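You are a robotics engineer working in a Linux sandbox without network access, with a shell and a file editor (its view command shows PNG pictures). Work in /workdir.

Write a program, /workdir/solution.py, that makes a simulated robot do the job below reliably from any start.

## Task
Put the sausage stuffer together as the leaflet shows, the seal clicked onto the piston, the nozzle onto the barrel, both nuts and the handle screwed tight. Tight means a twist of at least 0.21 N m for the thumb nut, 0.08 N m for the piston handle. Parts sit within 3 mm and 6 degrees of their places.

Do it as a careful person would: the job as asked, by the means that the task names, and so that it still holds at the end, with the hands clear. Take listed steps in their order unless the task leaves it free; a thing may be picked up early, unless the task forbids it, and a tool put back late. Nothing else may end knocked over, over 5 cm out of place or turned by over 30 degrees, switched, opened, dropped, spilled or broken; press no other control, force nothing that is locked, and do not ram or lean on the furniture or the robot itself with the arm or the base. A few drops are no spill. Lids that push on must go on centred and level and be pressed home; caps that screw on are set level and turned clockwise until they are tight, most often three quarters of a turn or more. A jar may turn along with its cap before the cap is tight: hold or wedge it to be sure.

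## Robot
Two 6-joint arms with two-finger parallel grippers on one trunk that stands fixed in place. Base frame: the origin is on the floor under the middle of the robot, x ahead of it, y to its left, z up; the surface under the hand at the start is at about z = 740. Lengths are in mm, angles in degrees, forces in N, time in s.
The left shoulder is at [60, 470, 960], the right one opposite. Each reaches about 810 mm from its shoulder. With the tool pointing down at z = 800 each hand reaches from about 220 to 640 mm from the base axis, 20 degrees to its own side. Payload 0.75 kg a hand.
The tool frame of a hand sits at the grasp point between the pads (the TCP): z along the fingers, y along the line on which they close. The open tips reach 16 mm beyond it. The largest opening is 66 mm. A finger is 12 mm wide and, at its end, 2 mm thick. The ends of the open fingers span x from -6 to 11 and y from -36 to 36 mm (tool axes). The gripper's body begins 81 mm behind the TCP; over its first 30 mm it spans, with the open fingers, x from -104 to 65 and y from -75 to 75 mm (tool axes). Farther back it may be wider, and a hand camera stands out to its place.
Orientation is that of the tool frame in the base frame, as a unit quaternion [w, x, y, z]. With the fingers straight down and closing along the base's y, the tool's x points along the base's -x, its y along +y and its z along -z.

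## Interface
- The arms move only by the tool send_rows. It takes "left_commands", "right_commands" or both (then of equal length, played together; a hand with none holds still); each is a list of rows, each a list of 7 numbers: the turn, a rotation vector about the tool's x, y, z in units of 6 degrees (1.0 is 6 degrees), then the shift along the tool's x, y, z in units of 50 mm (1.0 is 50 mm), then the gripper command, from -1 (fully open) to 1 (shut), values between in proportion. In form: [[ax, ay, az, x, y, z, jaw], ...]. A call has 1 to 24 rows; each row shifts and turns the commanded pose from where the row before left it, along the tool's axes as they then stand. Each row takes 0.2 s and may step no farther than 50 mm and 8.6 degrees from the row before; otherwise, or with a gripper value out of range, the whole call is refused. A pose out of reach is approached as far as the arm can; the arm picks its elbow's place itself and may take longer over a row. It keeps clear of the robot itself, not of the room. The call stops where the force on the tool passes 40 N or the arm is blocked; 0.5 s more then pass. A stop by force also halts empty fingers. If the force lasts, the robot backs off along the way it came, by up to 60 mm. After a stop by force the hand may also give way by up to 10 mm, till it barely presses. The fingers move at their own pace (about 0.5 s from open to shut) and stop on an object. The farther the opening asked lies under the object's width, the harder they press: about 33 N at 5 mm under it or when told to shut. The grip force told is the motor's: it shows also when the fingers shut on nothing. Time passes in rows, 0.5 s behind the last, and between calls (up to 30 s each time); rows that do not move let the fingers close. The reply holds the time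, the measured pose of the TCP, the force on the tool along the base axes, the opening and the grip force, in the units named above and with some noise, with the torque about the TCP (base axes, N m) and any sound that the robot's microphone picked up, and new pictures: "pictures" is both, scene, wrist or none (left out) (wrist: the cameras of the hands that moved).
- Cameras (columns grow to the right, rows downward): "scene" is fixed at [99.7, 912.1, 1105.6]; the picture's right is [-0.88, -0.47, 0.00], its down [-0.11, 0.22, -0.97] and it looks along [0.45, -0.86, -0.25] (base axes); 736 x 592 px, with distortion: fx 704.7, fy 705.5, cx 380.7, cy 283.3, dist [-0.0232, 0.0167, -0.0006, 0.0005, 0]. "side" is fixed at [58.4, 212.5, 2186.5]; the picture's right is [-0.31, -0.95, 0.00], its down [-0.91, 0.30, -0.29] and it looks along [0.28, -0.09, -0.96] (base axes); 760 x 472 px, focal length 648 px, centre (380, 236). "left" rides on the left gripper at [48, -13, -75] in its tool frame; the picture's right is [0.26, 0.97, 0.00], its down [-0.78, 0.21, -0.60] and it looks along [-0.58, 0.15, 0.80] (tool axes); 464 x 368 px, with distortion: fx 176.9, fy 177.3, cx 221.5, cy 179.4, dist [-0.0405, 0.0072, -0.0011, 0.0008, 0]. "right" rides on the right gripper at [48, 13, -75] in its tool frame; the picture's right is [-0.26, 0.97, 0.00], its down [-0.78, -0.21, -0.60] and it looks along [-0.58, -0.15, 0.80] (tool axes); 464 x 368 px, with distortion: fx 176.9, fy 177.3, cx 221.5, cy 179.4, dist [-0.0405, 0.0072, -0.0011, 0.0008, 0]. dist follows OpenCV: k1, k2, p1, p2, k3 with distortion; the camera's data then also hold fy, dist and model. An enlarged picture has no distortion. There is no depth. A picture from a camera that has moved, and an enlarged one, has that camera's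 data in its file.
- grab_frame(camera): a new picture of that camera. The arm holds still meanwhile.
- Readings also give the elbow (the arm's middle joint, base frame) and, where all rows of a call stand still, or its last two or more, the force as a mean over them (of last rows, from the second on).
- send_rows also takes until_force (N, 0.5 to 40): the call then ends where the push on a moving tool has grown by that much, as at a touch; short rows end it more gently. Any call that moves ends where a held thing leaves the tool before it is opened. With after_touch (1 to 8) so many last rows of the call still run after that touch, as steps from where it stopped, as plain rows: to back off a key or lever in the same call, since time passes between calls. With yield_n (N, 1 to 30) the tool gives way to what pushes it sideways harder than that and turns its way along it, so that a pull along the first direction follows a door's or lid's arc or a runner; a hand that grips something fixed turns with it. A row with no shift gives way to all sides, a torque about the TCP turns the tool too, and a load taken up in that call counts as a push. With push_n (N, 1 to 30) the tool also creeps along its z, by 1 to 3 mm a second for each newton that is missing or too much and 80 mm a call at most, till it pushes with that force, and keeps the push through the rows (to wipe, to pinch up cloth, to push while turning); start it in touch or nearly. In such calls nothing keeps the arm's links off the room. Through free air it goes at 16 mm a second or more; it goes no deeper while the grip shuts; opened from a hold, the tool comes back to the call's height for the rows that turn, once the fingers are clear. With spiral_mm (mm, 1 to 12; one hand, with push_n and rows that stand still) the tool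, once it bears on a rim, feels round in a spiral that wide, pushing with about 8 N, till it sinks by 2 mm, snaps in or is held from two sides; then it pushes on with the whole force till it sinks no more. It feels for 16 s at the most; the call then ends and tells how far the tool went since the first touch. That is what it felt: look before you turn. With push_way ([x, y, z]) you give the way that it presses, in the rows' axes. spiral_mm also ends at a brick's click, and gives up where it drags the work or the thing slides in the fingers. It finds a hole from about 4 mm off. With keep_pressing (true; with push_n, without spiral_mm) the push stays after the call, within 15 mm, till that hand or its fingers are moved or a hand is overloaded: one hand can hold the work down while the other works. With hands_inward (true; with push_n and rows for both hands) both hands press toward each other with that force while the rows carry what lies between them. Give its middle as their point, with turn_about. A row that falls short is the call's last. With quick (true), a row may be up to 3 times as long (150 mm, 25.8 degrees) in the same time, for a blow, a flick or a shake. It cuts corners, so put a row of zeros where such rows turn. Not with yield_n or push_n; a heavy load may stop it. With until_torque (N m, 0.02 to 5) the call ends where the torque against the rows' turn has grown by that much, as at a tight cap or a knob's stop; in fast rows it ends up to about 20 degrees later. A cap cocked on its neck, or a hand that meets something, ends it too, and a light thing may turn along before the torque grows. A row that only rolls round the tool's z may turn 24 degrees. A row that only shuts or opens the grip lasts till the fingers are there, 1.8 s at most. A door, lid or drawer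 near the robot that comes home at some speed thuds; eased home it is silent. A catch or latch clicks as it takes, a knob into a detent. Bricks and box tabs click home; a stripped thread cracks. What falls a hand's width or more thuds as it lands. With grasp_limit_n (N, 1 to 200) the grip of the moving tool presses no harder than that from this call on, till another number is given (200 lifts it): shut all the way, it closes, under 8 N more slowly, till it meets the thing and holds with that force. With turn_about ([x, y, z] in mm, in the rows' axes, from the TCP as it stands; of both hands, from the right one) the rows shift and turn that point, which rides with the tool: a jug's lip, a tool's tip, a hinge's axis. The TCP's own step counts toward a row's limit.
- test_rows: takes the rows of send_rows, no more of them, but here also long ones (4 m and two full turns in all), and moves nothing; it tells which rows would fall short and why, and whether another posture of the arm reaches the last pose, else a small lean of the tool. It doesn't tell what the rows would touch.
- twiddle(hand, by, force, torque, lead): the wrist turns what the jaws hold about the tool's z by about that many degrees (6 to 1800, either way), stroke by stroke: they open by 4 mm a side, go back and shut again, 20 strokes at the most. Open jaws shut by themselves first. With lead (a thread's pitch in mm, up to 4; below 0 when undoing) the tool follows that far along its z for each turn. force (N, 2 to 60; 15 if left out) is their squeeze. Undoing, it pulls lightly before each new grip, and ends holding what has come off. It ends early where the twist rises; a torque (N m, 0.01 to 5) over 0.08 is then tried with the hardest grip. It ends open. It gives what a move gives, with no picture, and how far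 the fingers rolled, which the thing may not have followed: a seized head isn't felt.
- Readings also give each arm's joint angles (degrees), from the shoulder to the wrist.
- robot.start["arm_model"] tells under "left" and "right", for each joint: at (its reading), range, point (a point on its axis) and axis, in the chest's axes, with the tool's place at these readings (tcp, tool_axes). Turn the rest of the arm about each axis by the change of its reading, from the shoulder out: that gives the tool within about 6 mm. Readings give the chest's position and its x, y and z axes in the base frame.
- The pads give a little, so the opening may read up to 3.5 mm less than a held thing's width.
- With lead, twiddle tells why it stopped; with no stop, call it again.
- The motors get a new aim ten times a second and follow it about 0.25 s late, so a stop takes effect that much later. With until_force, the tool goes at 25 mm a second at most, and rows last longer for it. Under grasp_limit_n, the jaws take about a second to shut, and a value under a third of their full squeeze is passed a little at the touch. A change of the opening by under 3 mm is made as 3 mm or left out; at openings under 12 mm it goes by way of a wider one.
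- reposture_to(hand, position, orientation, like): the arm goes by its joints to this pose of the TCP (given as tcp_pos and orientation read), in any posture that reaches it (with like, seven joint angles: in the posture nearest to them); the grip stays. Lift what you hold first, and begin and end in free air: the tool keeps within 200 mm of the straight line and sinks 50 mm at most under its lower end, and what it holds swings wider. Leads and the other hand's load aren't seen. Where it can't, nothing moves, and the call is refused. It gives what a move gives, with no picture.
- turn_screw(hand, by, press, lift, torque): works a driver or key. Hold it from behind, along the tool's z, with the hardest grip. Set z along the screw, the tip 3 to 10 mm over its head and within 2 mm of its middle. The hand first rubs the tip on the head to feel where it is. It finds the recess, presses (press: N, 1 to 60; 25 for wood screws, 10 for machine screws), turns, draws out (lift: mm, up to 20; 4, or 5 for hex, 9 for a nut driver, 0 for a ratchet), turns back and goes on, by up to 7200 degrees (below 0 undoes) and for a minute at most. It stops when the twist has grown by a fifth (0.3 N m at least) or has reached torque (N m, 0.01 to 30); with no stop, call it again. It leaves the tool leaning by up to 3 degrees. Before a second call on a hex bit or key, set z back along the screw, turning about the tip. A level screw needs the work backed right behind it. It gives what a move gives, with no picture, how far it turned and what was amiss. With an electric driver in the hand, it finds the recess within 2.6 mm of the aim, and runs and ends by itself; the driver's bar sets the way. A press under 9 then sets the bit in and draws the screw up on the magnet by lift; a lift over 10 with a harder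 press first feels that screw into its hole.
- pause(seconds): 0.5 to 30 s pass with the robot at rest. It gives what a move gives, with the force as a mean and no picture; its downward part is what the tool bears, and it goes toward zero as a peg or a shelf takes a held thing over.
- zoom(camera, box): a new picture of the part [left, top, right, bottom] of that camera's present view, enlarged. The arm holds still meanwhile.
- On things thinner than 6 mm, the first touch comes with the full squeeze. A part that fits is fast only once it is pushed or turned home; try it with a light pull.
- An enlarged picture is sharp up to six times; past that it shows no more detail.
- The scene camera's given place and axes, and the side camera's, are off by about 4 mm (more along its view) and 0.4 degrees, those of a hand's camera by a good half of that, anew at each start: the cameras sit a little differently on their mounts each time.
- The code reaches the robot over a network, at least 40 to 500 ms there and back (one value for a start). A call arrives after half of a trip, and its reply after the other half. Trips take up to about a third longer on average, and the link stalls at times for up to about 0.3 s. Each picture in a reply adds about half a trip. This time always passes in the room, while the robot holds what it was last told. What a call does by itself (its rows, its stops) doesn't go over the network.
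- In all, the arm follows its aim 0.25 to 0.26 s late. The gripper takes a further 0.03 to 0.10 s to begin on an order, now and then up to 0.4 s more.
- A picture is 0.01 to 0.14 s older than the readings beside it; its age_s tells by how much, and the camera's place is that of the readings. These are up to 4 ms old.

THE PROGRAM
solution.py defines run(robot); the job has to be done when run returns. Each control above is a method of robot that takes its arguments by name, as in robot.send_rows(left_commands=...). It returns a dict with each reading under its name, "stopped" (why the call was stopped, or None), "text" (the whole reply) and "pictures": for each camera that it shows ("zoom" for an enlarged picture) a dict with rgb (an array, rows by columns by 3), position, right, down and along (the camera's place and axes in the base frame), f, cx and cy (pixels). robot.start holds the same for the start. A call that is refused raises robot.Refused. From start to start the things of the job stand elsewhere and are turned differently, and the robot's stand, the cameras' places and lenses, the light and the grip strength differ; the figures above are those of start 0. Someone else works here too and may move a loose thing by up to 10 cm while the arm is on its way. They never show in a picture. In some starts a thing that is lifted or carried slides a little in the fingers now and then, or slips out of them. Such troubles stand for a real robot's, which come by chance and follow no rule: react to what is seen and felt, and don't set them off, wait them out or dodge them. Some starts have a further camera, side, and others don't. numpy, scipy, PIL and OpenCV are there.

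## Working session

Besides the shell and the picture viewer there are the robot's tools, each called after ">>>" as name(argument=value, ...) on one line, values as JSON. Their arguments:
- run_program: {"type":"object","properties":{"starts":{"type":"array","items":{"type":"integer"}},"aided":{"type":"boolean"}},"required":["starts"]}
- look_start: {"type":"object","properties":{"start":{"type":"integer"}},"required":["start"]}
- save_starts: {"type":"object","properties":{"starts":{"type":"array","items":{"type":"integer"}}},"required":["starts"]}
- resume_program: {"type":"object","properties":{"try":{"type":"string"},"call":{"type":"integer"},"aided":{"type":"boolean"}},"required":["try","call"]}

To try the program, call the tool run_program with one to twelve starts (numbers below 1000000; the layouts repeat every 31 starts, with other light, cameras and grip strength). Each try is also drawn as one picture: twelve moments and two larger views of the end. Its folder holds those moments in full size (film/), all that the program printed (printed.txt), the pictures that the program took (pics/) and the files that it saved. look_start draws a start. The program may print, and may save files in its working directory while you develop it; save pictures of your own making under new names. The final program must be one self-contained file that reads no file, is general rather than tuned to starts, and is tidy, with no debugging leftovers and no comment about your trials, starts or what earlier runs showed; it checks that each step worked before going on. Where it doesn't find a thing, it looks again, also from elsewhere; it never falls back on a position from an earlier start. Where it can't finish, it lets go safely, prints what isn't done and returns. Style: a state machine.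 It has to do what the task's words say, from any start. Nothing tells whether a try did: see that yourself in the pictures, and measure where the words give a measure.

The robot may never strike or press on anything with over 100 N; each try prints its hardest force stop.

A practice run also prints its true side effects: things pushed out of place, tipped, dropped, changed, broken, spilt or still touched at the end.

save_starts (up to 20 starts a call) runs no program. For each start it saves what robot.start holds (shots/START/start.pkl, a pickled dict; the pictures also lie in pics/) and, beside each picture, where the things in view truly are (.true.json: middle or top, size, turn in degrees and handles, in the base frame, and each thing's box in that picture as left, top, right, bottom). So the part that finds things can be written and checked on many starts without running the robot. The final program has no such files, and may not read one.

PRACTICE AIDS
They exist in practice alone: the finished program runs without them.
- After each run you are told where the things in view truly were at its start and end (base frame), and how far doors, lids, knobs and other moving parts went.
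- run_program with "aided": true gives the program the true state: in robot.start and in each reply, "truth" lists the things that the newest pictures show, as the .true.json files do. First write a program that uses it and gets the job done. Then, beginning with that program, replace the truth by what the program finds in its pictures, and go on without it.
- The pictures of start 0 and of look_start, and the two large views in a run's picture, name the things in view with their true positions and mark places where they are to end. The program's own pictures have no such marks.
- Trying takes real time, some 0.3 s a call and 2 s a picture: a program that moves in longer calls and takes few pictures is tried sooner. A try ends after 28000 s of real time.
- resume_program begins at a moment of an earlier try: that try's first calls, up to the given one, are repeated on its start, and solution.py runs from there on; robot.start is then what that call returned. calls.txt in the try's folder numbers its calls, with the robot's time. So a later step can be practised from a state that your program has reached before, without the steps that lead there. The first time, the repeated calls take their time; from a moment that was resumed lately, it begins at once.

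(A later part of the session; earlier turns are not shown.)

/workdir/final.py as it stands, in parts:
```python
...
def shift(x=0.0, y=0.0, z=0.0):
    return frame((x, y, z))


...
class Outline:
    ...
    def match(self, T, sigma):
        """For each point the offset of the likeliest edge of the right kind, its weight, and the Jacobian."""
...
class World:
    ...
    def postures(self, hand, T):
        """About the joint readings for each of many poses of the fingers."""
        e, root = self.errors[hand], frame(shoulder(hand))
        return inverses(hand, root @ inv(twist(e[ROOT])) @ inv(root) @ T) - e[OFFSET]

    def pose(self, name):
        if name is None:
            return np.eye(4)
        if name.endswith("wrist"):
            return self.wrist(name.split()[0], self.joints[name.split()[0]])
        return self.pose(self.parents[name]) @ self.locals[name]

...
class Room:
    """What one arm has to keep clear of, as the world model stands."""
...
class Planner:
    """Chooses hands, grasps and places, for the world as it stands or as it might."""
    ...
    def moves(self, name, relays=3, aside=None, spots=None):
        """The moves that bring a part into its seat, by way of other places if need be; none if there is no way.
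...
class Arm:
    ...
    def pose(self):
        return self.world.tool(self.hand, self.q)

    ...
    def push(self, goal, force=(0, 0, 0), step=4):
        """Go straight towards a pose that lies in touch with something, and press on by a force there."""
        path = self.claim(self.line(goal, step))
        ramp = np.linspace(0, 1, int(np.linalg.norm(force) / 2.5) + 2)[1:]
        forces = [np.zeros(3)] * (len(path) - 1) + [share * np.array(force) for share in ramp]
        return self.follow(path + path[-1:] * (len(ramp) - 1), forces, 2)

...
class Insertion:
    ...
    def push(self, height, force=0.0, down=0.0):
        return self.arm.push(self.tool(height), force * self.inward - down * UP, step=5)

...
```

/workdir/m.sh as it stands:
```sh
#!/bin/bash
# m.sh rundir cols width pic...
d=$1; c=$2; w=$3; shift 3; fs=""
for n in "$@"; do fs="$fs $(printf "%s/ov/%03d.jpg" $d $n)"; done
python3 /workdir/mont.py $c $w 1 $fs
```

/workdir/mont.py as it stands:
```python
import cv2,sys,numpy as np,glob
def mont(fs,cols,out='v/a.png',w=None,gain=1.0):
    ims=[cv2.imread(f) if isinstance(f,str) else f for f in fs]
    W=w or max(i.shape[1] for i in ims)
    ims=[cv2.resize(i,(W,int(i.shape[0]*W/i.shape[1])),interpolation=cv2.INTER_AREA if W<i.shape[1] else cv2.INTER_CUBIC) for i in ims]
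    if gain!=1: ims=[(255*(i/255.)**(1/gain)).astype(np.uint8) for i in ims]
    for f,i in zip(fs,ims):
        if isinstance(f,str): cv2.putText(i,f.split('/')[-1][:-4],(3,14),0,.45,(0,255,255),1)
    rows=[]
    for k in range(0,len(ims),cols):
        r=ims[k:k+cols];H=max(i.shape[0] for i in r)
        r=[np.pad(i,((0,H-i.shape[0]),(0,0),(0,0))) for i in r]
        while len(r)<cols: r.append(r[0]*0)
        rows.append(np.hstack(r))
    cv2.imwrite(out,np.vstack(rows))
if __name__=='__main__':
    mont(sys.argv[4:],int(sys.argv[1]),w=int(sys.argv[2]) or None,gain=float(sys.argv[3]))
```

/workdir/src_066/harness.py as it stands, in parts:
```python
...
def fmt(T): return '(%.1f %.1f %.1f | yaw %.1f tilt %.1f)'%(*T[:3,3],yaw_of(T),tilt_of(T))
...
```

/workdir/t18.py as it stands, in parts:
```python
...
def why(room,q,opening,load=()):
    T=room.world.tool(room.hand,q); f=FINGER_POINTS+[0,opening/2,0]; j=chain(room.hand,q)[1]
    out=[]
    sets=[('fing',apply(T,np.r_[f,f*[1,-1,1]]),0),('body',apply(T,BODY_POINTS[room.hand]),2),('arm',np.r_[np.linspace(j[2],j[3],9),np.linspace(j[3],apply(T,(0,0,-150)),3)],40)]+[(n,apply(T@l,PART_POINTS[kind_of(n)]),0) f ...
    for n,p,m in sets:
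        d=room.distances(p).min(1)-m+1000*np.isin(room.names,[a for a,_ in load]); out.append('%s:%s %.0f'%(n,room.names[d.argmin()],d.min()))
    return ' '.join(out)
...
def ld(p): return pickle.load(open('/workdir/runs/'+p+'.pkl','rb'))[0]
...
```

View /workdir/v/a.png

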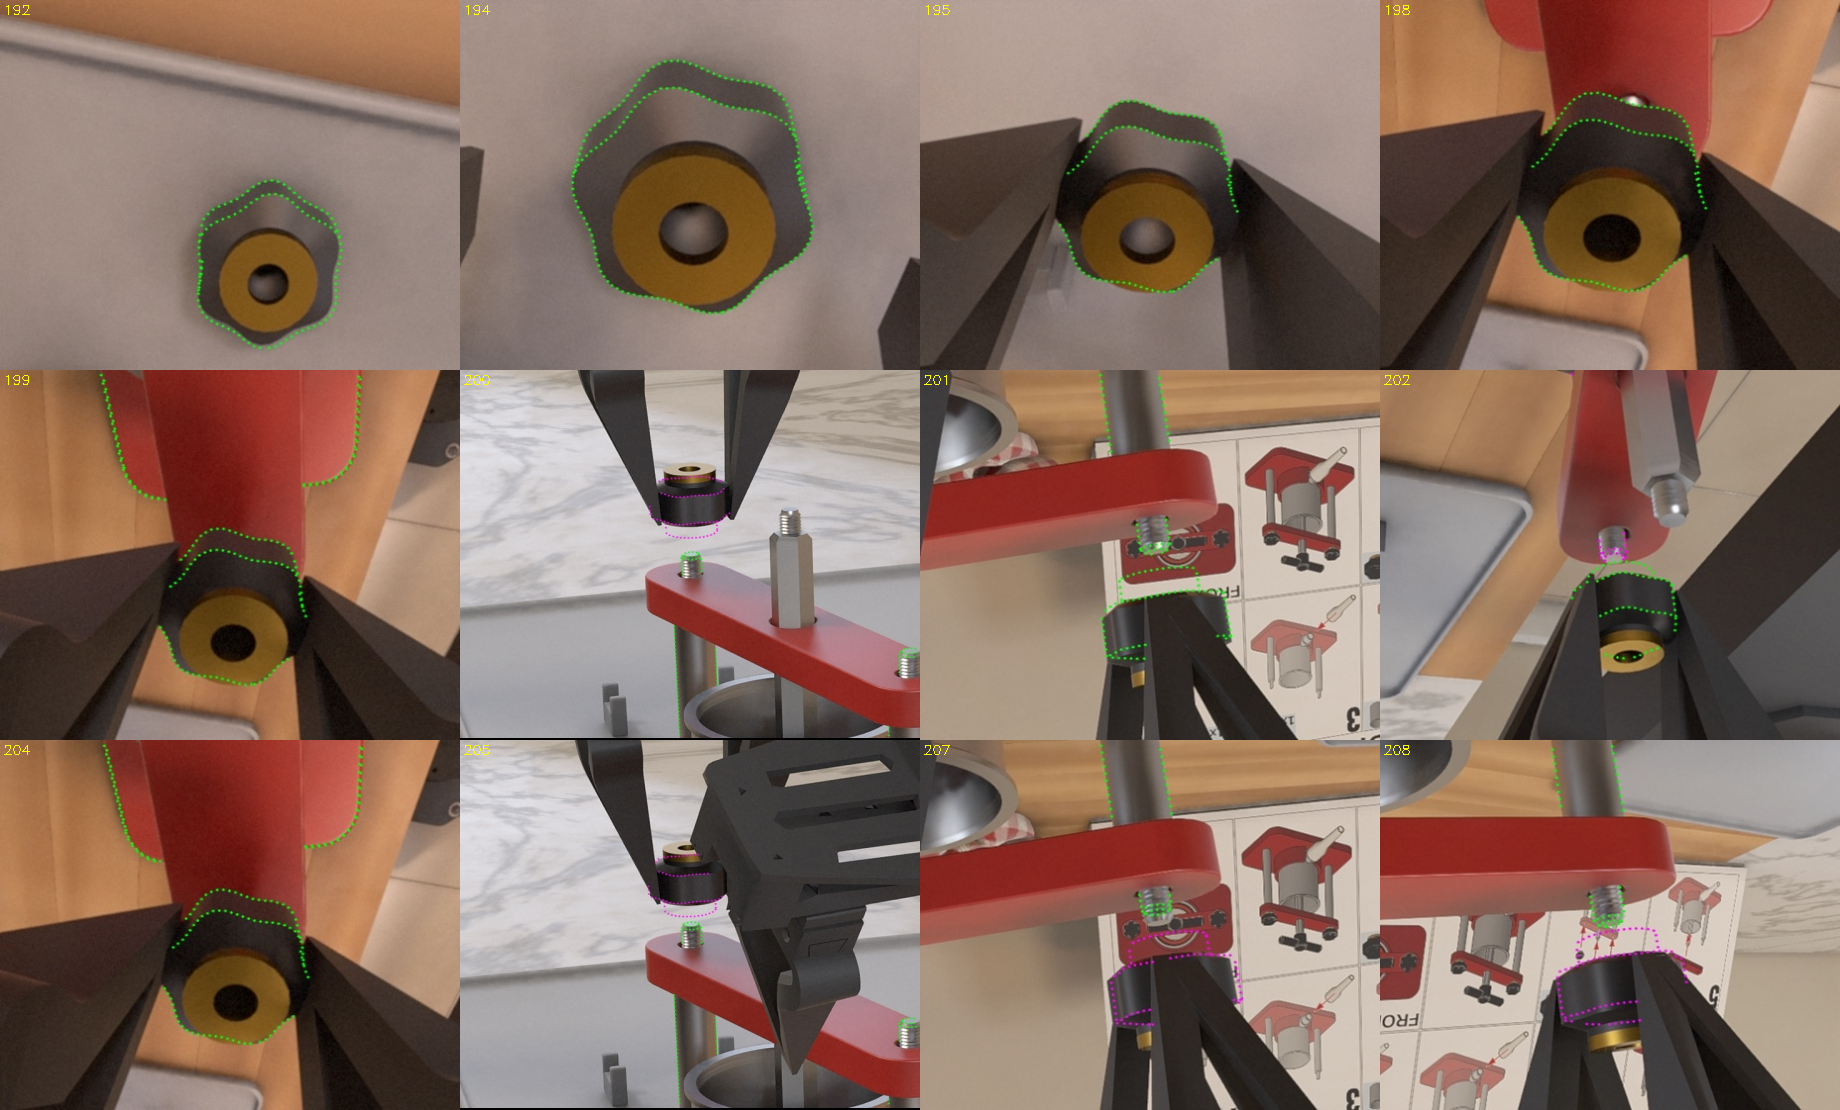

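```bash
cd /workdir; grep -n "first nut" runs/067_start2012/log.txt | head -12 | cut -c1-220; sed -n 60,175p runs/067_start2012/log.txt | grep -v "^  pic" | cut -c1-250
```

```text
41:  pic 34 sweep left first nut f=241 step 4.5 0.0s: 0.68 (475 492); 0.54 (431 360); 0.44 (357 373)
42:  pic 35 try left first nut tilt0 level f=1059 score 0.22 n95 s1.0 (472.3 491.9 744.4 | yaw 40.8 tilt 0.1)
43:  pic 36 try left first nut tilt0 lean f=1059 score 0.27 n105 s2.3 (473.5 492.3 747.7 | yaw 28.9 tilt 9.1)
44:  pic 37 try left first nut tilt0 level f=1058 score 0.20 n107 s1.6 (435.2 359.3 743.7 | yaw -15.3 tilt 0.0)
45:  pic 38 try left first nut tilt0 lean f=1058 score 0.22 n106 s1.6 (433.9 359.7 743.3 | yaw -15.4 tilt 4.7)
52:  pic 43 sweep left first nut f=249 step 4.5 0.1s: 0.89 (300 422); 0.35 (427 395); 0.30 (283 611)
53:  pic 44 try left first nut tilt0 level f=1038 score 0.85 n109 s1.0 (300.9 420.0 744.4 | yaw 20.0 tilt 0.0)
54:  pic 45 try left first nut tilt0 lean f=1038 score 0.85 n109 s1.0 (300.8 420.1 744.4 | yaw 20.0 tilt 0.4)
152:  pic 104 scene f=4069: first nut 0.82 n132 s1.2 w5 -0.0 -3.0 -0.0 -0.1 -0.1 0.0
312: REACH first nut left cost 3.1 lean 0 (301.7 415.1 743.9 | yaw 20.4 tilt 0.1) to (332.2 116.4 904.2 | yaw -44.9 tilt 0.2) call 380
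313:  pic 192 left f=907: first nut* 0.61 n160 s2.9 w40 17.2 4.5 -0.4 -0.0 -0.0 -15.3
314:  pic 193 left f=679: first nut* 0.56 n190 s0.5 w3 0.1 -0.1 0.1 -0.0 -0.1 -0.3
SAVED 47 at call 47
STATE BASE clock 82 real 141
 REACH base left cost 0.5 lean 50 (435.3 81.2 739.9 | yaw 65.8 tilt 0.2) to (354.0 47.7 740.0 | yaw 15.3 tilt 0.0) call 47
  gripped tool (500.0 56.7 806.8 | yaw -84.0 tilt 130.1) open 15.6 F [-4.7  5.2  2.5] M [ 0.04 -0.02  0.23] call 59
 DRAGGED (351.6 44.1 739.9 | yaw 15.4 tilt 0.1) planned (354.0 47.7 740.0 | yaw 15.3 tilt 0.0)
SAVED 65 at call 65
STATE BASE clock 121 real 200
SAVED 65 at call 65
STATE BARREL clock 121 real 203
 REACH barrel left cost 0.0 lean 0 (528.0 508.8 744.0 | yaw 173.6 tilt 0.3) to (351.6 44.1 758.9 | yaw 15.4 tilt 0.1) call 65
  gripped tool (553.9 479.9 843.3 | yaw -141.3 tilt 179.9) open 3.1 F [3.6 0.1 0. ] M [ 0.01  0.06 -0.07] call 77
  lined up sd[0.2 0.2 0.4 0.1 0.1 0.2] barrel h 35.6 (0.1 0.1 35.6 | yaw 0.3 tilt 0.1) F [ 0.7  0.1 -2.1] open 2.7 call 92
  push(27, 2) barrel h 31.6 (-1.5 -0.2 31.6 | yaw 0.1 tilt 0.3) F [-3.6  4.6  7.3] open 2.7 call 93
  push(27, 6) barrel h 30.6 (-2.0 1.2 30.6 | yaw 0.1 tilt 0.2) F [-6.   6.8 10.2] open 2.7 call 94
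  lined up sd[0.3 0.4 0.7 0.1 0.1 0.2] barrel h 35.6 (0.0 0.7 35.6 | yaw 0.1 tilt 0.2) F [-1.1  2.8 -2.8] open 2.7 call 103
  push(27, 2) barrel h 32.1 (-1.3 -0.7 32.1 | yaw -0.0 tilt 0.2) F [-3.7  4.3  6.4] open 2.7 call 104
  push(27, 6) barrel h 29.3 (-2.7 2.7 29.3 | yaw -0.0 tilt 0.5) F [-6.4  6.2 11.6] open 2.7 call 105
  call 107 send_rows stopped in row 9 (left hand): the force on the tool passed its limit at 40 N (the readings are from after the stop); the commanded pose is now the measured one stopped in row 9 (left hand): the force on the tool passed its limit 
  push(-1, 3) barrel h 6.6 (-6.1 0.6 6.6 | yaw 0.0 tilt 0.5) F [ 4.1 -3.6 -8.1] open 2.7 call 107
  push(-1, 7.5) barrel h 11.1 (-0.5 -3.7 11.1 | yaw 0.2 tilt 1.1) F [ 0.   2.4 -2.5] open 2.7 call 109
TROUBLE BARREL Trouble('the barrel stops short of its seat') call 111
   at run > go > fit_barrel > sink
SAVED 111 at call 111
STATE RECOVER clock 188 real 317
 RECOVERED BASE barrel(317.3 449.8 959.2 | yaw 121.5 tilt 3.7)
SAVED 124 at call 124
STATE BASE clock 198 real 355
 PUT left (340.1 477.0 744.0 | yaw 97.0 tilt 0.0)
  call 132 send_rows stopped in row 4 (left hand): the force on the tool passed its limit at 42 N (the readings are from after the stop); the commanded pose is now the measured one stopped in row 4 (left hand): the force on the tool passed its limit 
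  call 133 send_rows stopped in row 3 (left hand): the force on the tool passed its limit at 49 N (the readings are from after the stop); the commanded pose is now the measured one stopped in row 3 (left hand): the force on the tool passed its limit 
SAVED 141 at call 141
STATE BARREL clock 225 real 404
 REACH barrel left cost 0.0 lean 0 (339.6 477.6 744.0 | yaw 95.8 tilt 0.3) to (352.2 44.7 759.0 | yaw 15.4 tilt 0.1) call 141
```

```bash
cd /workdir; ls runs/067_start2012 | head -30; ls runs/067_start2012/film
```

```text
calls.txt
film
film.png
log.txt
ov
pics
printed.txt
solution.py
state_0.pkl
state_111.pkl
state_124.pkl
state_141.pkl
state_179.pkl
state_221.pkl
state_288.pkl
state_328.pkl
state_380.pkl
state_440.pkl
state_468.pkl
state_47.pkl
state_485.pkl
state_501.pkl
state_537.pkl
state_65.pkl
00_0s.png
01_43s.png
02_72s.png
03_117s.png
04_159s.png
05_223s.png
06_281s.png
07_393s.png
08_488s.png
09_675s.png
10_817s.png
11_955s.png
```

```bash
cd /workdir; sed -n 112,165p runs/067_start2012/log.txt | cut -c1-230;  ./m.sh runs/067_start2012 4 460 44 88 89 90 91 92 93 94 104 109 110 111
```

```text
  pic 87 left f=295: barrel 0.75 n358 s4.6 w5 -1.0 4.4 -6.4 2.3 0.6 0.1
  pic 88 left f=370: base 0.89 n269 s1.0 w3 0.2 0.6 1.9 -0.1 -0.0 0.0
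  pic facing None
  pic 89 left f=296: barrel 0.79 n359 s1.2 w5 -0.2 -0.3 -2.1 0.1 0.1 0.0
  pic facing -1.0
  pic 90 left f=418: base 0.79 n341 s0.9 w3 -0.2 0.0 0.8 0.1 0.0 -0.0; barrel 0.73 n402 s0.8 w3 0.1 -0.5 -1.0 -0.1 -0.0 0.1
  pic facing -1.0
  pic 91 scene f=3276: base 0.84 n1173 s2.6 w2 2.3 3.4 -2.1 0.3 -0.1 -0.0; barrel 0.94 n198 s1.5 w3 1.5 1.5 -1.8 -0.1 -0.1 0.0
  pic facing -1.0
  pic 92 left f=413: base 0.69 n335 s1.3 w2 -0.1 -0.2 -0.1 0.1 -0.0 0.0; barrel 0.73 n416 s0.6 w3 -0.0 -0.3 -0.3 -0.1 0.0 0.2
  lined up sd[0.2 0.2 0.4 0.1 0.1 0.2] barrel h 35.6 (0.1 0.1 35.6 | yaw 0.3 tilt 0.1) F [ 0.7  0.1 -2.1] open 2.7 call 92
  push(27, 2) barrel h 31.6 (-1.5 -0.2 31.6 | yaw 0.1 tilt 0.3) F [-3.6  4.6  7.3] open 2.7 call 93
  push(27, 6) barrel h 30.6 (-2.0 1.2 30.6 | yaw 0.1 tilt 0.2) F [-6.   6.8 10.2] open 2.7 call 94
  pic facing None
  pic 93 left f=299: barrel 0.77 n362 s0.5 w5 0.7 -0.3 0.0 -0.1 -0.4 -0.1
  pic facing -1.0
  pic 94 left f=418: base 0.77 n299 s0.6 w2 -0.1 -0.1 0.4 -0.0 -0.0 -0.0; barrel 0.72 n425 s0.4 w3 -0.1 -0.3 -0.1 -0.1 0.0 0.1
  pic facing -1.0
  pic 95 left f=413: base 0.80 n358 s0.4 w2 0.1 0.0 0.1 0.0 -0.0 -0.0; barrel 0.73 n404 s0.6 w3 -0.2 0.3 -0.1 0.1 0.1 -0.1
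  lined up sd[0.3 0.4 0.7 0.1 0.1 0.2] barrel h 35.6 (0.0 0.7 35.6 | yaw 0.1 tilt 0.2) F [-1.1  2.8 -2.8] open 2.7 call 103
  push(27, 2) barrel h 32.1 (-1.3 -0.7 32.1 | yaw -0.0 tilt 0.2) F [-3.7  4.3  6.4] open 2.7 call 104
  push(27, 6) barrel h 29.3 (-2.7 2.7 29.3 | yaw -0.0 tilt 0.5) F [-6.4  6.2 11.6] open 2.7 call 105
  pic facing None
  pic 96 left f=299: barrel 0.74 n345 s2.4 w5 2.0 -2.3 2.3 -1.3 -1.0 0.0
  call 107 send_rows stopped in row 9 (left hand): the force on the tool passed its limit at 40 N (the readings are from after the stop); the commanded pose is now the measured one stopped in row 9 (left hand): the force on the to
  push(-1, 3) barrel h 6.6 (-6.1 0.6 6.6 | yaw 0.0 tilt 0.5) F [ 4.1 -3.6 -8.1] open 2.7 call 107
  pic facing None
  pic 97 left f=298: barrel 0.73 n348 s3.7 w5 5.7 0.4 4.0 0.2 -3.1 -0.5
  push(-1, 7.5) barrel h 11.1 (-0.5 -3.7 11.1 | yaw 0.2 tilt 1.1) F [ 0.   2.4 -2.5] open 2.7 call 109
  pic facing None
  pic 98 left f=294: barrel 0.66 n348 s1.3 w5 0.1 2.6 -0.9 1.1 0.0 -0.0
TROUBLE BARREL Trouble('the barrel stops short of its seat') call 111
   at run > go > fit_barrel > sink
SAVED 111 at call 111
STATE RECOVER clock 188 real 317
  pic 99 scene f=2055: base 0.84 n989 s0.7 w1 0.6 1.0 -0.7 0.0 -0.0 -0.0
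  pic 100 scene f=4073: nozzle 0.66 n192 s0.5 w4 0.9 3.2 0.8 0.0 -0.1 0.0
  pic 101 scene f=4059: seal 0.94 n719 s1.4 w15 0.4 -5.2 -0.1 -0.1 -0.2 -0.1
  pic 102 right f=706: piston 0.94 n450 s1.3 w4 -1.1 -1.9 -0.4 0.1 0.0 -0.4
  pic 103 scene f=3082: bridge 1.02 n535 s4.2 w3 5.0 6.9 -5.7 0.5 0.8 0.5
  pic 104 scene f=4069: first nut 0.82 n132 s1.2 w5 -0.0 -3.0 -0.0 -0.1 -0.1 0.0
  pic 105 right f=1012: second nut 1.00 n90 s0.4 w5 -0.4 -0.4 -0.2 0.0 0.0 -0.1
  pic 106 right f=809: handle 0.82 n165 s1.1 w2 1.0 0.5 -0.9 0.1 0.0 0.1
 RECOVERED BASE barrel(317.3 449.8 959.2 | yaw 121.5 tilt 3.7)
SAVED 124 at call 124
STATE BASE clock 198 real 355
 PUT left (340.1 477.0 744.0 | yaw 97.0 tilt 0.0)
  pic facing None
  pic 107 left f=293: barrel REJECT 0.45 n258 s2.6 w22 -10.9 -28.1 5.2 -15.1 7.3 0.9
  pic facing None
  pic 108 left f=268: barrel REJECT 0.46 n256 s2.1 w29 -3.6 -23.4 -0.7 -12.0 3.3 0.5
  pic facing None
  pic 109 scene f=3727: barrel 0.65 n512 s3.7 w29 -18.7 21.9 -8.6 10.1 5.8 -0.0
  call 132 send_rows stopped in row 4 (left hand): the force on the tool passed its limit at 42 N (the readings are from after the stop); the commanded pose is now the measured one stopped in row 4 (left hand): the force on the to
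```

View /workdir/v/a.png

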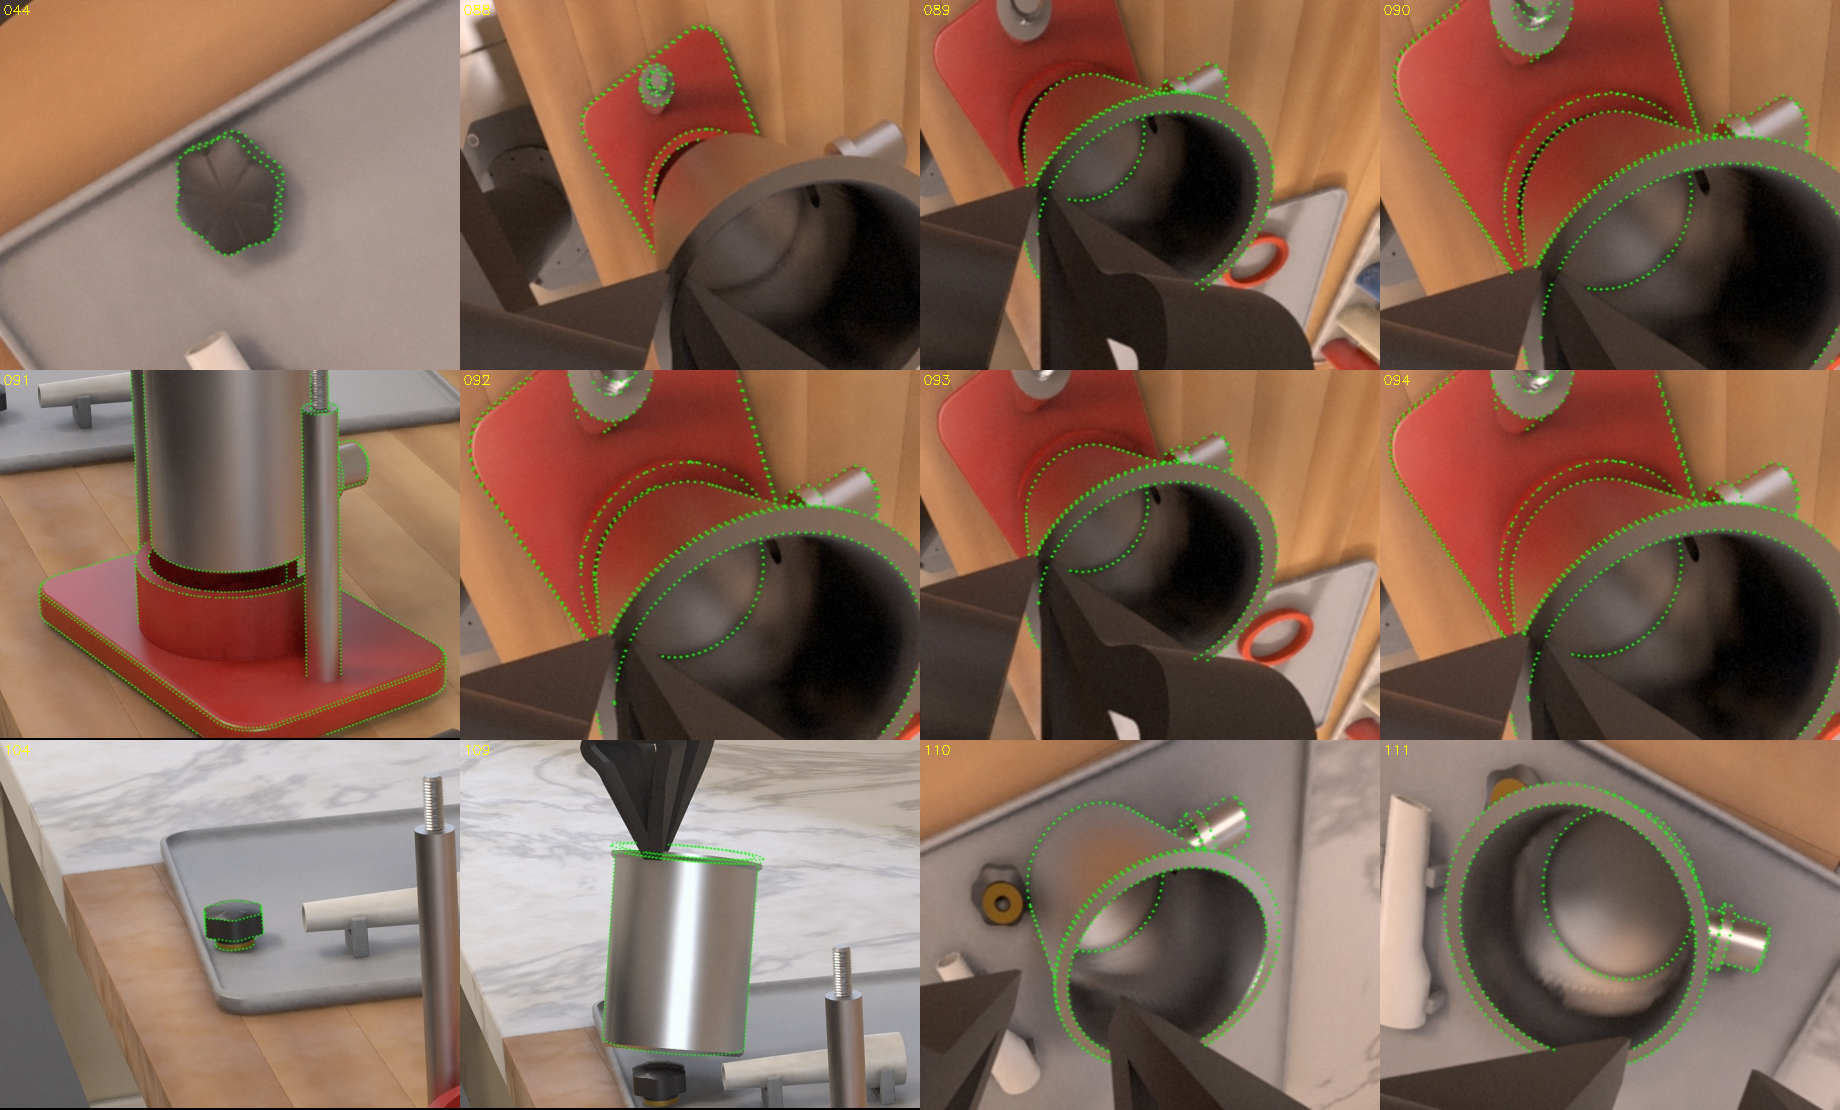

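```bash
cd /workdir; cat > t50.py <<'EOF'
import re,glob,sys
import numpy as np
G={'barrel':[33],'nozzle':[19],'piston':[106],'bridge':[25,22]}
rows=[]
for f in sorted(glob.glob('runs/0[4-9]*/log.txt')):
    if int(f[5:8])<44: continue
    L=[l for l in open(f) if l.startswith('  push(') or 'lined up' in l or 'TROUBLE' in l or 'stopped in' in l]
    for i,l in enumerate(L):
        m=re.match(r'  push\((?:np.float64\()?([-\d.]+)\)?, (2|6)\) (\w+) h ([-\d.]+) \(([-\d.]+) ([-\d.]+) ([-\d.]+).*F \[(.*)\]',l)
        if m:
            F=np.array(m[8].split(),float); nxt=L[i+1] if i+1<len(L) else ''
            k='harder' if ', 6)' in nxt[:40] else 'again' if 'lined up' in nxt else 'STOP' if 'stopped' in nxt else 'on'
            rows.append((m[3],int(m[2]),round(float(m[4])-float(m[1]),1),np.round(np.hypot(float(m[5]),float(m[6])) if m[3]!='nozzle' else np.hypot(float(m[6]),float(m[7])),1),np.round(F,1),k,f[5:-8]))
for n in G:
    for force in (2,6):
        r=[x for x in rows if x[0]==n and x[1]==force]
        print(n,force,len(r)); print('  ',' '.join('%.1f/%.0f%s'%(x[2],x[4][2] if n!='nozzle' else np.hypot(*x[4][:2]),{'on':'','again':'A','harder':'H','STOP':'STOP'}[x[5]]) for x in sorted(r,key=lambda x:x[2])))
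EOF
python3 t50.py
```

```text
barrel 2 41
   -3.2/-2 -3.0/-2 -2.9/7 -2.5/-2 -2.4/-2 -2.3/-2 -2.2/-1 -2.1/-2 -2.0/-2 -1.9/-2 -1.8/-2 -1.7/-2 -1.7/-2 -1.6/-2 -1.4/-3 -1.4/-2 -1.4/-2 -1.2/-1 -0.9/-2 -0.5/-2 -0.2/-2 -0.2/-2 -0.2/-2 -0.1/-2 0.2/-2 1.8/9 2.6/3 2.6/10 2.7/8 3.6/5H 3.9/7H 4.1/10H 4.2/7H 4.6/5H 4.6/7H 4.8/1H 4.9/9H 5.0/1H 5.1/3H 5.1/6H 5.8/7H
barrel 6 12
   -8.7/-1 -7.2/-2 -4.1/-2 -4.0/-1 -3.2/-3 -2.4/-2 1.4/13 2.3/12STOP 3.1/9A 3.6/10A 3.9/12A 5.6/10A
nozzle 2 34
   -1.4/4 -1.1/5 -1.0/5 -1.0/6 -1.0/4 -1.0/5 -0.9/4 -0.9/5 -0.8/3 -0.7/4 -0.7/5 -0.7/6 -0.7/4 -0.7/6 -0.6/4 -0.6/4 -0.5/3 -0.5/5 -0.5/6 -0.5/4 -0.5/5 -0.4/4 -0.4/4 -0.3/5 -0.3/2 -0.3/5 -0.2/3 -0.2/4 -0.2/5 -0.2/4 -0.1/5 0.2/5 0.4/3 3.3/3H
nozzle 6 1
   -1.7/6
piston 2 31
   -9.0/-2 -7.6/-2 -5.7/-2 -5.0/-1 -4.7/-2 -4.1/-2 -3.9/-2 -3.9/-1 -3.8/-2 -3.6/-3 -2.8/-3 -2.6/-2 -2.6/-2 -2.4/-2 -2.3/-2 -2.2/-2 -2.0/-2 -1.8/-2 -1.8/-2 -1.5/-2 -1.2/-2 -1.2/-2 -1.0/-2 -1.0/-2 -0.6/-2 -0.6/-2 -0.5/-2 -0.5/-2 -0.3/-2 0.2/-2 1.6/-2
piston 6 0
   
bridge 2 63
   -7.4/-1A -4.6/-1A -4.4/-1 -4.1/-2A -4.0/-1A -3.9/-1A -3.7/-1A -3.7/-1A -3.7/-1 -3.6/-1 -3.5/-2 -3.5/-1 -3.5/-1A -3.4/-1 -3.4/-1A -3.4/-1A -3.2/-1A -3.1/-1 -3.1/-1 -2.9/-1 -2.9/-1 -2.8/-1 -2.6/-2 -2.5/-1A -2.4/-1 -2.4/-1A -2.4/-1 -2.3/-1 -2.2/-1 -2.2/-0A -2.1/-1 -1.9/-1 -1.9/-1 -1.9/-1A -1.8/-2 -1.7/-1 -1.6/-1A -1.6/-1 -1.6/-1A -1.6/-2 -1.6/-2A -1.5/-1A -1.5/-1 -1.5/-1 -1.5/-1 -1.5/-1A -1.3/-1A -1.1/-2A -0.9/-1 -0.9/-1 -0.9/-2A -0.8/-1A -0.6/-1 -0.5/-1A -0.5/-2A -0.4/-1A -0.3/-1 -0.1/-2A 0.7/-1A 0.8/-1A 1.4/-1A 5.1/9H 6.1/4H
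bridge 6 2
   -3.0/-0 6.1/14A
```

```bash
cd /workdir; grep -n "TROUBLE\|PUT\|REACH.*nut\|RECOVERED\|heard" runs/067_start2014/log.txt | cut -c1-200; n=$(grep -n "call 557" runs/067_start2014/log.txt | head -1 | cut -d: -f1); sed -n $((n-22)),$((n+14))p runs/067_start2014/log.txt | cut -c1-200
```

```text
189:  call 215 send_rows None heard: snap
220:  call 290 send_rows None heard: snap
285: REACH first nut left cost 7.2 lean 45 (536.4 493.8 744.0 | yaw -6.4 tilt 0.0) to (443.2 305.7 740.0 | yaw -78.7 tilt 0.0) call 404
291: PUT left (443.2 305.7 740.0 | yaw -78.7 tilt 0.0)
294: REACH first nut left cost 1.6 lean 0 (442.7 305.5 740.0 | yaw -78.6 tilt 0.0) to (279.7 184.8 903.9 | yaw -37.5 tilt 0.1) call 426
343: REACH second nut right cost 8.3 lean 0 (400.0 -83.5 744.0 | yaw 18.4 tilt 0.0) to (316.5 -31.8 740.0 | yaw 98.8 tilt 0.0) call 536
349: PUT right (316.5 -31.8 740.0 | yaw 98.8 tilt 0.0)
361: REACH second nut right cost 7.0 lean 15 (318.1 -33.1 740.0 | yaw 87.8 tilt 0.1) to (384.9 31.0 740.0 | yaw 146.4 tilt 0.0) call 569
367: PUT right (384.9 31.0 740.0 | yaw 146.4 tilt 0.0)
370: REACH second nut left cost 1.6 lean 0 (384.8 32.2 740.0 | yaw 146.3 tilt 0.0) to (285.8 34.8 903.9 | yaw 162.5 tilt 0.0) call 595
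425: PUT right (333.4 -26.6 740.0 | yaw -22.7 tilt 0.0)
   roll 300 True q5 -157 M 0.10 F [ 3.1 -5.7 -2.3] open 27.4
  pic 208 left f=351: base 0.89 n94 s0.6 w1 -0.0 0.0 -1.0 0.0 -0.0 0.0; first nut 0.82 n134 s0.6 w3 0.3 -0.0 0.3 0.1 0.1 -0.4
  regrip h 1.3 wound -143 open 27.4 (-0.3 75.0 165.3 | yaw 179.1 tilt 0.1) off [ 0.5 -0.3 22.1] call 517
  call 518 send_rows stopped in row 8 (left hand): the torque grew by the amount asked; the commanded pose is now the measured one stopped in row 8 (left hand): the torque grew by the amount asked; th
   roll 301 False q5 10 M -0.30 F [-1.9  1.7  2.9] open 27.4
  pic 209 left f=357: base 0.75 n117 s0.3 w2 -0.0 0.2 0.4 0.0 -0.0 0.0; first nut 0.95 n134 s0.4 w3 -0.1 0.0 -0.3 0.1 -0.1 0.1
  regrip h 0.6 wound -70 open 26.9 (-0.1 74.9 164.6 | yaw 46.6 tilt 0.2) off [-0.2 -0.2 21. ] call 528
   roll 6 True q5 66 M 0.39 F [ 1.3 -1.7  0.5] open 26.9
   roll 2 True q5 63 M 0.40 F [ 0.7 -1.9  0. ] open 26.9
   roll 2 True q5 61 M 0.46 F [ 0.8 -2.  -0.3] open 26.9
   roll 2 True q5 59 M 0.53 F [ 0.9 -2.2  0.5] open 26.9
  pic 210 scene f=4736: base 0.77 n312 s0.8 w1 -0.2 -3.1 -1.8 -0.1 -0.1 -0.0; first nut 0.64 n134 s0.8 w3 -1.6 -1.7 -1.5 -0.5 0.3 1.4
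SAVED 536 at call 536
STATE NUT clock 915 real 1788
 REACH second nut right cost 8.3 lean 0 (400.0 -83.5 744.0 | yaw 18.4 tilt 0.0) to (316.5 -31.8 740.0 | yaw 98.8 tilt 0.0) call 536
  pic 211 right f=917: second nut 1.04 n166 s0.5 w5 0.0 0.4 0.6 0.1 -0.0 0.1
  pic 212 right f=685: second nut 1.01 n182 s1.1 w2 -0.1 -0.3 0.6 0.0 -0.0 -0.0
  pic 213 right f=914: second nut 0.95 n287 s1.3 w2 0.3 0.0 0.3 0.0 0.0 -0.0
  gripped tool (403.1 -85.7 770.9 | yaw 168.1 tilt 179.7) open 26.9 F [-1.7 -1.7  0.2] M [ 0.04 -0.04 -0.02] call 550
  pic 214 right f=570: second nut 1.02 n169 s0.5 w9 0.2 -0.2 0.8 -0.1 -0.2 -0.1
 PUT right (316.5 -31.8 740.0 | yaw 98.8 tilt 0.0)
  pic 215 right f=574: second nut 1.09 n170 s0.2 w5 -0.0 0.1 0.1 0.1 0.1 -0.0
  call 557 send_rows stopped in row 4 (right hand): the force on the tool passed its limit at 56 N (the readings are from after the stop); the commanded pose is now the measured one stopped in row 4 (
  call 558 send_rows stopped in row 4 (right hand): the force on the tool passed its limit at 52 N (the readings are from after the stop); the commanded pose is now the measured one stopped in row 4 (
  call 559 send_rows stopped in row 4 (right hand): the force on the tool passed its limit at 54 N (the readings are from after the stop); the commanded pose is now the measured one stopped in row 4 (
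  call 560 send_rows stopped in row 4 (right hand): the force on the tool passed its limit at 47 N (the readings are from after the stop); the commanded pose is now the measured one stopped in row 4 (
  call 561 send_rows stopped in row 3 (right hand): the force on the tool passed its limit at 46 N (the readings are from after the stop); the commanded pose is now the measured one stopped in row 3 (
  call 562 send_rows stopped in row 4 (right hand): the force on the tool passed its limit at 49 N (the readings are from after the stop); the commanded pose is now the measured one stopped in row 4 (
  call 563 send_rows stopped in row 4 (right hand): the force on the tool passed its limit at 48 N (the readings are from after the stop); the commanded pose is now the measured one stopped in row 4 (
  call 564 send_rows stopped in row 4 (right hand): the force on the tool passed its limit at 52 N (the readings are from after the stop); the commanded pose is now the measured one stopped in row 4 (
  call 565 send_rows stopped in row 6 (right hand): the force on the tool passed its limit at 43 N (the readings are from after the stop); the commanded pose is now the measured one stopped in row 6 (
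  pic 216 right f=777: second nut 0.94 n170 s2.3 w17 -1.9 -1.5 0.4 0.0 -0.1 -10.9
 REACH second nut right cost 7.0 lean 15 (318.1 -33.1 740.0 | yaw 87.8 tilt 0.1) to (384.9 31.0 740.0 | yaw 146.4 tilt 0.0) call 569
  pic 217 right f=878: second nut 0.96 n165 s0.4 w4 -0.1 0.3 0.0 -0.0 -0.0 -0.1
  pic 218 right f=656: second nut 0.99 n182 s0.3 w3 0.0 -0.1 0.2 -0.0 -0.0 -0.0
  pic 219 right f=884: second nut 0.97 n279 s1.1 w3 -0.2 -0.1 0.2 0.0 0.0 0.0
  gripped tool (318.3 -34.0 763.4 | yaw -122.7 tilt 164.8) open 26.9 F [0.8 2.3 0.3] M [-0.01  0.   -0.05] call 581
```

```bash
cd /workdir; sed -n 552,568p runs/067_start2014/calls.txt | cut -c1-330; grep "call 557" runs/067_start2014/log.txt; ls runs/067_start2014/film; cat > t51.py <<'EOF'
from t18 import *
j=ld('067_start2014/state_536'); W=j.world
for n in W.parts:
    if 'camera' not in n: print(n,fmt(W.pose(n)))
P=Planner(W); m=P.moves('second nut')[0]
print(m.hand,fmt(m.way[-1]),fmt(m.way[-1]@m.grasp.pose),m.grasp[1:])
room=Room(W,m.hand)
for z in (30,20,10,5,0):
    T=shift(z=z)@m.way[-1]@m.grasp.pose; q=W.postures(m.hand,T); print(z,np.round(q),why(room,q,27))
EOF
python3 t51.py
```

```text
552 941.1 s zoom
553 947.1 s send_rows
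554 952.6 s send_rows
555 953.7 s send_rows
556 953.8 s zoom
557 955.5 s send_rows
558 956.8 s send_rows
559 958.1 s send_rows
560 959.5 s send_rows
561 960.8 s send_rows
562 962.1 s send_rows
563 963.5 s send_rows
564 964.8 s send_rows
565 966.7 s send_rows
566 968.0 s send_rows
567 969.1 s send_rows
568 971.1 s send_rows
  call 557 send_rows stopped in row 4 (right hand): the force on the tool passed its limit at 56 N (the readings are from after the stop); the commanded pose is now the measured one stopped in row 4 (right hand): the force on the tool passed its limit at 56 N (the readings are from after the stop); the commanded pose is now the measured one
00_0s.png
01_37s.png
02_88s.png
03_163s.png
04_249s.png
05_356s.png
06_497s.png
07_686s.png
08_938s.png
09_1101s.png
10_1290s.png
11_1506s.png
base (282.7 109.6 739.8 | yaw 2.5 tilt 0.0)
left tray (407.1 499.5 739.9 | yaw -172.1 tilt 0.1)
barrel (282.9 109.2 758.8 | yaw 2.6 tilt 0.2)
nozzle (338.0 111.9 781.0 | yaw 2.6 tilt 14.8)
first nut (279.3 184.7 904.1 | yaw 38.5 tilt 0.6)
right tray (386.6 -207.2 740.1 | yaw 173.5 tilt 0.2)
piston (282.6 108.6 763.0 | yaw 33.2 tilt 0.2)
bridge (283.2 109.0 889.9 | yaw -177.5 tilt 0.5)
seal (282.5 108.6 771.1 | yaw 173.4 tilt 0.3)
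handle (239.4 -248.3 744.0 | yaw 67.3 tilt 0.1)
second nut (400.0 -83.5 744.0 | yaw 18.4 tilt 0.0)
right (316.5 -31.8 740.0 | yaw 98.8 tilt 0.0) (317.5 -29.2 766.0 | yaw -111.2 tilt 180.0) (28.5, 44, 0.8333333333333334)
30 [60. 45. 73. -2. 62. -7.] fing:base 15 body:bridge 4 arm:bridge 27
20 [60. 46. 73. -2. 61. -7.] fing:base 15 body:bridge 5 arm:bridge 21
10 [60. 47. 73. -2. 60. -7.] fing:base 15 body:bridge 10 arm:bridge 16
5 [60. 48. 73. -2. 59. -7.] fing:table 15 body:bridge 10 arm:bridge 15
0 [60. 48. 73. -2. 59. -7.] fing:table 10 body:bridge 10 arm:bridge 13
```

```bash
cd /workdir; cat src/room.py; ./m.sh runs/067_start2014 3 600 215 216 217
```

```text
from world import *

# --------------------------------------------------------------- clearance


def prism(hx, hy, r, z0, z1, T=np.eye(4), wall=1e6):
    """A solid for distance tests: a rounded rectangle, hollow if `wall` is given, from z0 to z1."""
    return T @ shift(z=(z0 + z1) / 2), (hx, hy, r, wall, (z1 - z0) / 2)


def cylinder(r, z0, z1, T=np.eye(4), wall=1e6):
    return prism(r, r, r, z0, z1, T, wall)


def box(x0, x1, y0, y1, z0, z1):
    return prism((x1 - x0) / 2, (y1 - y0) / 2, 0, z0, z1, shift((x0 + x1) / 2, (y0 + y1) / 2))


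def limb(a, b, r):
    return cylinder(r, -r / 2, np.linalg.norm(b - a) + r / 2, frame(a, swing(UP, b - a)))


SOLIDS = {
    "base": [prism(62.5, 100, 19.5, 0, PLATE), cylinder(47.2, PLATE, CUP_TOP, wall=6.4),
             *[cylinder(radius, 0, top, shift(y=y))
               for y in (POST_Y, -POST_Y) for radius, top in ((8, POST_SHOULDER), (4, STUD_TOP))]],
    "barrel": [cylinder(40.5, 0, BARREL_TOP, wall=2.6), cylinder(12.5, 40, SPIGOT_X, shift(z=OUTLET_Z) @ ry(90))],
    "nozzle": [cylinder(15, 0, 30, ry(90)), cylinder(9, 30, 100, ry(90))],
    "piston": [cylinder(r, 0, top) for r, top in ((36, FLANGE), (29, HUB_TOP), (7.8, ROD_TOP), (4, PISTON_TOP))],
    "seal": [cylinder(36.5, 0, 12, wall=7.2)],
    "bridge": [prism(17, 93, 16.5, 0, BRIDGE_THICKNESS)],
    "nut": [cylinder(15.5, 0, 19)],
    "handle": [cylinder(13, 0, 30), cylinder(8.5, -50, 50, shift(z=20) @ ry(90))],
    "tray": [prism(160, 140, 20, 0, 10, wall=5)],
}
# The two rests on the left tray that the nozzle lies on at first, in the nozzle's frame, and that frame in the tray's.
CRADLE, CRADLED = [box(9, 17, -19.5, 19.5, -20, 1), box(70, 78, -12.5, 12.5, -20, 1)], shift(8, 75, 24)
ROBOT = [box(-400, 180, -630, 630, 0, 830), *[cylinder(80, -130, 40, frame(shoulder(hand))) for hand in SIDE]]
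TRAYS = ("left tray", "right tray")
BERTH = {"arm": 15, "robot": 6, "clutter": 5}


def gripper_body(hand):
    y = -12.6 * SIDE[hand]
    return [box(-23, 23, -76, 76, -101, -76), box(-38, 25, -22, 22, -145, -101), box(25, 65, y - 12, y + 12, -100, -76),
            prism(23.5, 24, 0, -14, 14, shift(-88, 0, -121) @ ry(27)), box(-72, -38, -22, 22, -140, -112)]


def skin(solids, spacing):
    """Points on the surface of solids."""
    points = []
    for T, (hx, hy, r, _, hz) in solids:
        corners = oblong(hx, hy, r, int(r * 1.6 / spacing) + 2)
        sides = zip(corners, np.roll(corners, -1, 0))
        ring = np.concatenate([np.linspace(a, b, int(np.ceil(np.linalg.norm(b - a) / spacing - 1e-6)), endpoint=False)
                               for a, b in sides])
        levels = np.linspace(-hz, hz, int(2 * hz / spacing) + 2)
        points += [apply(T, np.c_[ring, np.full(len(ring), z)]) for z in levels]
    return np.concatenate(points)


def finger_points():
    z = np.r_[16, 12, 7, np.arange(0, -72, -8.0)]
    x0, x1, y0, y1 = (np.interp(z, FINGER[:, 0], FINGER[:, k]) for k in (1, 2, 3, 4))
    x0, x1 = np.minimum(x0, TIP_X - 8), np.maximum(x1, TIP_X + 8)
    return np.concatenate([np.c_[x0 + s * (x1 - x0), y, z] for s in (0, 0.33, 0.67, 1) for y in (y0, y1)])


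FINGER_POINTS = finger_points()
BODY_POINTS = {hand: skin(gripper_body(hand), 12) for hand in SIDE}
PART_POINTS = {kind: skin(solids, 12) for kind, solids in SOLIDS.items()}


def floor_height(world, points):
    """The height of what a loose part would rest on at each point."""
    height = np.full(len(points), TABLE)
    for name, half, rise in [(tray, (157, 137), TRAY_FLOOR - TABLE) for tray in TRAYS] + [("base", (62, 100), PLATE)]:
        if name in world.parts:
            height[(abs(apply(inv(world.pose(name)), points)[:, :2]) < half).all(1)] = TABLE + rise
    return height


def work_area(world):
    """Least and greatest x and y of the part of the table that the trays show to be there."""
    corners = np.concatenate([apply(world.pose(tray), PART_POINTS["tray"])[:, :2] for tray in TRAYS])
    return corners.min(0), corners.max(0)


def cradle_pose(world):
    """Where the cradle is. While the nozzle lies in it, that tells it better than the tray does."""
    T = world.pose("left tray") @ CRADLED
    if world.footing("nozzle") == "nozzle":
        nozzle = world.pose("nozzle")
        if gap(nozzle, T)[0] < 40 and nozzle[2, 3] > T[2, 3] - 3 and abs(wrap(yaw_of(nozzle) - yaw_of(T))) < 12:
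            return shift(*nozzle[:2, 3], T[2, 3]) @ rz(yaw_of(nozzle))
    return T


def thing_solids(world):
    found = [("table", *box(-400, 1500, -1500, 1500, 0, TABLE))] + [("robot", *solid) for solid in ROBOT]
    for name in world.parts:
        T = world.pose(name)
        found += [(name, T @ local, size) for local, size in SOLIDS[kind_of(name)]]
        if name in TRAYS:
            found.append(("table", *prism(160, 140, 20, 0, TRAY_FLOOR - TABLE, T)))
        if name == "left tray":
            found += [("cradle", cradle_pose(world) @ local, size) for local, size in CRADLE]
    if all(tray in world.parts for tray in TRAYS):
        back = max(world.pose(name)[0, 3] + (170 if name in TRAYS else 130)
                   for name in (*TRAYS, "base") if name in world.parts)
        found.append(("clutter", *prism(300, 1500, 0, -100, 300, shift(back, 0, TABLE) @ ry(15) @ shift(300))))
    return found


def arm_solids(world, hand):
    T, points, half = world.pose(hand), chain(hand, world.joints[hand])[1], world.openings[hand] / 2
    solids = gripper_body(hand) + [box(-28, 28, -half - 28, half + 28, -76, -25),
                                   box(-18, 16, -half - 20, half + 20, -25, 16)]
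    if world.screwing == hand:
        solids += [cylinder(110, -150, -76), cylinder(half + 32, -76, -25)]
    limbs = [limb(a, b, 45) for a, b in zip(points[1:4], [*points[2:4], apply(T, (0, 0, -150))])]
    return [("arm", T @ local, size) for local, size in solids] + [("arm", *solid) for solid in limbs]


class Room:
    """What one arm has to keep clear of, as the world model stands."""

    def __init__(self, world, hand, things=True, other_arm=True, table_weight=1.0):
        self.world, self.hand = world, hand
        found = (thing_solids(world) if things else []) + (arm_solids(world, OTHER[hand]) if other_arm else [])
        self.names = np.array([name for name, _, _ in found])
        self.back = np.array([inv(T)[:3] for _, T, _ in found], np.float32)
        self.sizes = np.array([size for _, _, size in found], np.float32)
        self.berth = np.array([BERTH.get(name, 0) for name in self.names], np.float32)
        self.weight = np.where(self.names == "table", table_weight, 1.0)

    def distances(self, points, which=slice(None)):
        X = self.back[which] @ np.r_[points.T, [np.ones(len(points))]].astype(np.float32)
        hx, hy, r, wall, hz = self.sizes[which].T[:, :, None]
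        a, b = abs(X[:, 0]) - hx + r, abs(X[:, 1]) - hy + r
        flat = np.hypot(np.maximum(a, 0), np.maximum(b, 0)) + np.minimum(np.maximum(a, b), 0) - r
        flat, up = np.maximum(flat, -flat - wall), abs(X[:, 2]) - hz
        inside = np.minimum(np.maximum(flat, up), 0)
        return np.hypot(np.maximum(flat, 0), np.maximum(up, 0)) + inside - self.berth[which, None]

    def nearest(self, points, ignore=(), within=40):
        """The least distance from the points to any solid."""
        middle = (points.min(0) + points.max(0)) / 2
        near = self.distances(middle[None])[:, 0] < np.linalg.norm(points - middle, axis=1).max() + within
        for name in ignore:
            near &= self.names != name
        return float((self.distances(points, near).min(1) * self.weight[near]).min(initial=within))

    def gaps(self, points, ignore=()):
        """The distance from each point to the nearest solid."""
        return self.distances(points, ~np.isin(self.names, ignore)).min(0, initial=1000)

    def finger_room(self, T, opening, ignore=()):
        finger = FINGER_POINTS + [0, opening / 2, 0]
        return self.nearest(apply(T, np.r_[finger, finger * [1, -1, 1]]), ignore)

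    def clearance(self, q, opening, load=(), mating=(), T=None, enough=-np.inf):
        """Room to spare for the arm at q; no more is tested once it is under `enough`. `load` lists the
        carried parts with their poses in the hand. They may touch the things `mating`."""
        T = self.world.tool(self.hand, q) if T is None else T
        carried = [name for name, _ in load]
        least = self.finger_room(T, opening, carried)
        if least > enough:
            least = min(least, self.nearest(apply(T, BODY_POINTS[self.hand]), carried) - 2)
        for name, local in load:
            if least > enough:
                least = min(least, self.nearest(apply(T @ local, PART_POINTS[kind_of(name)]), [*carried, *mating]))
        if least > enough:
            joints = chain(self.hand, q)[1]
            arm = np.r_[np.linspace(joints[2], joints[3], 9), np.linspace(joints[3], apply(T, (0, 0, -150)), 3)]
            least = min(least, self.nearest(arm, carried, 80) - 40)
        return least
```

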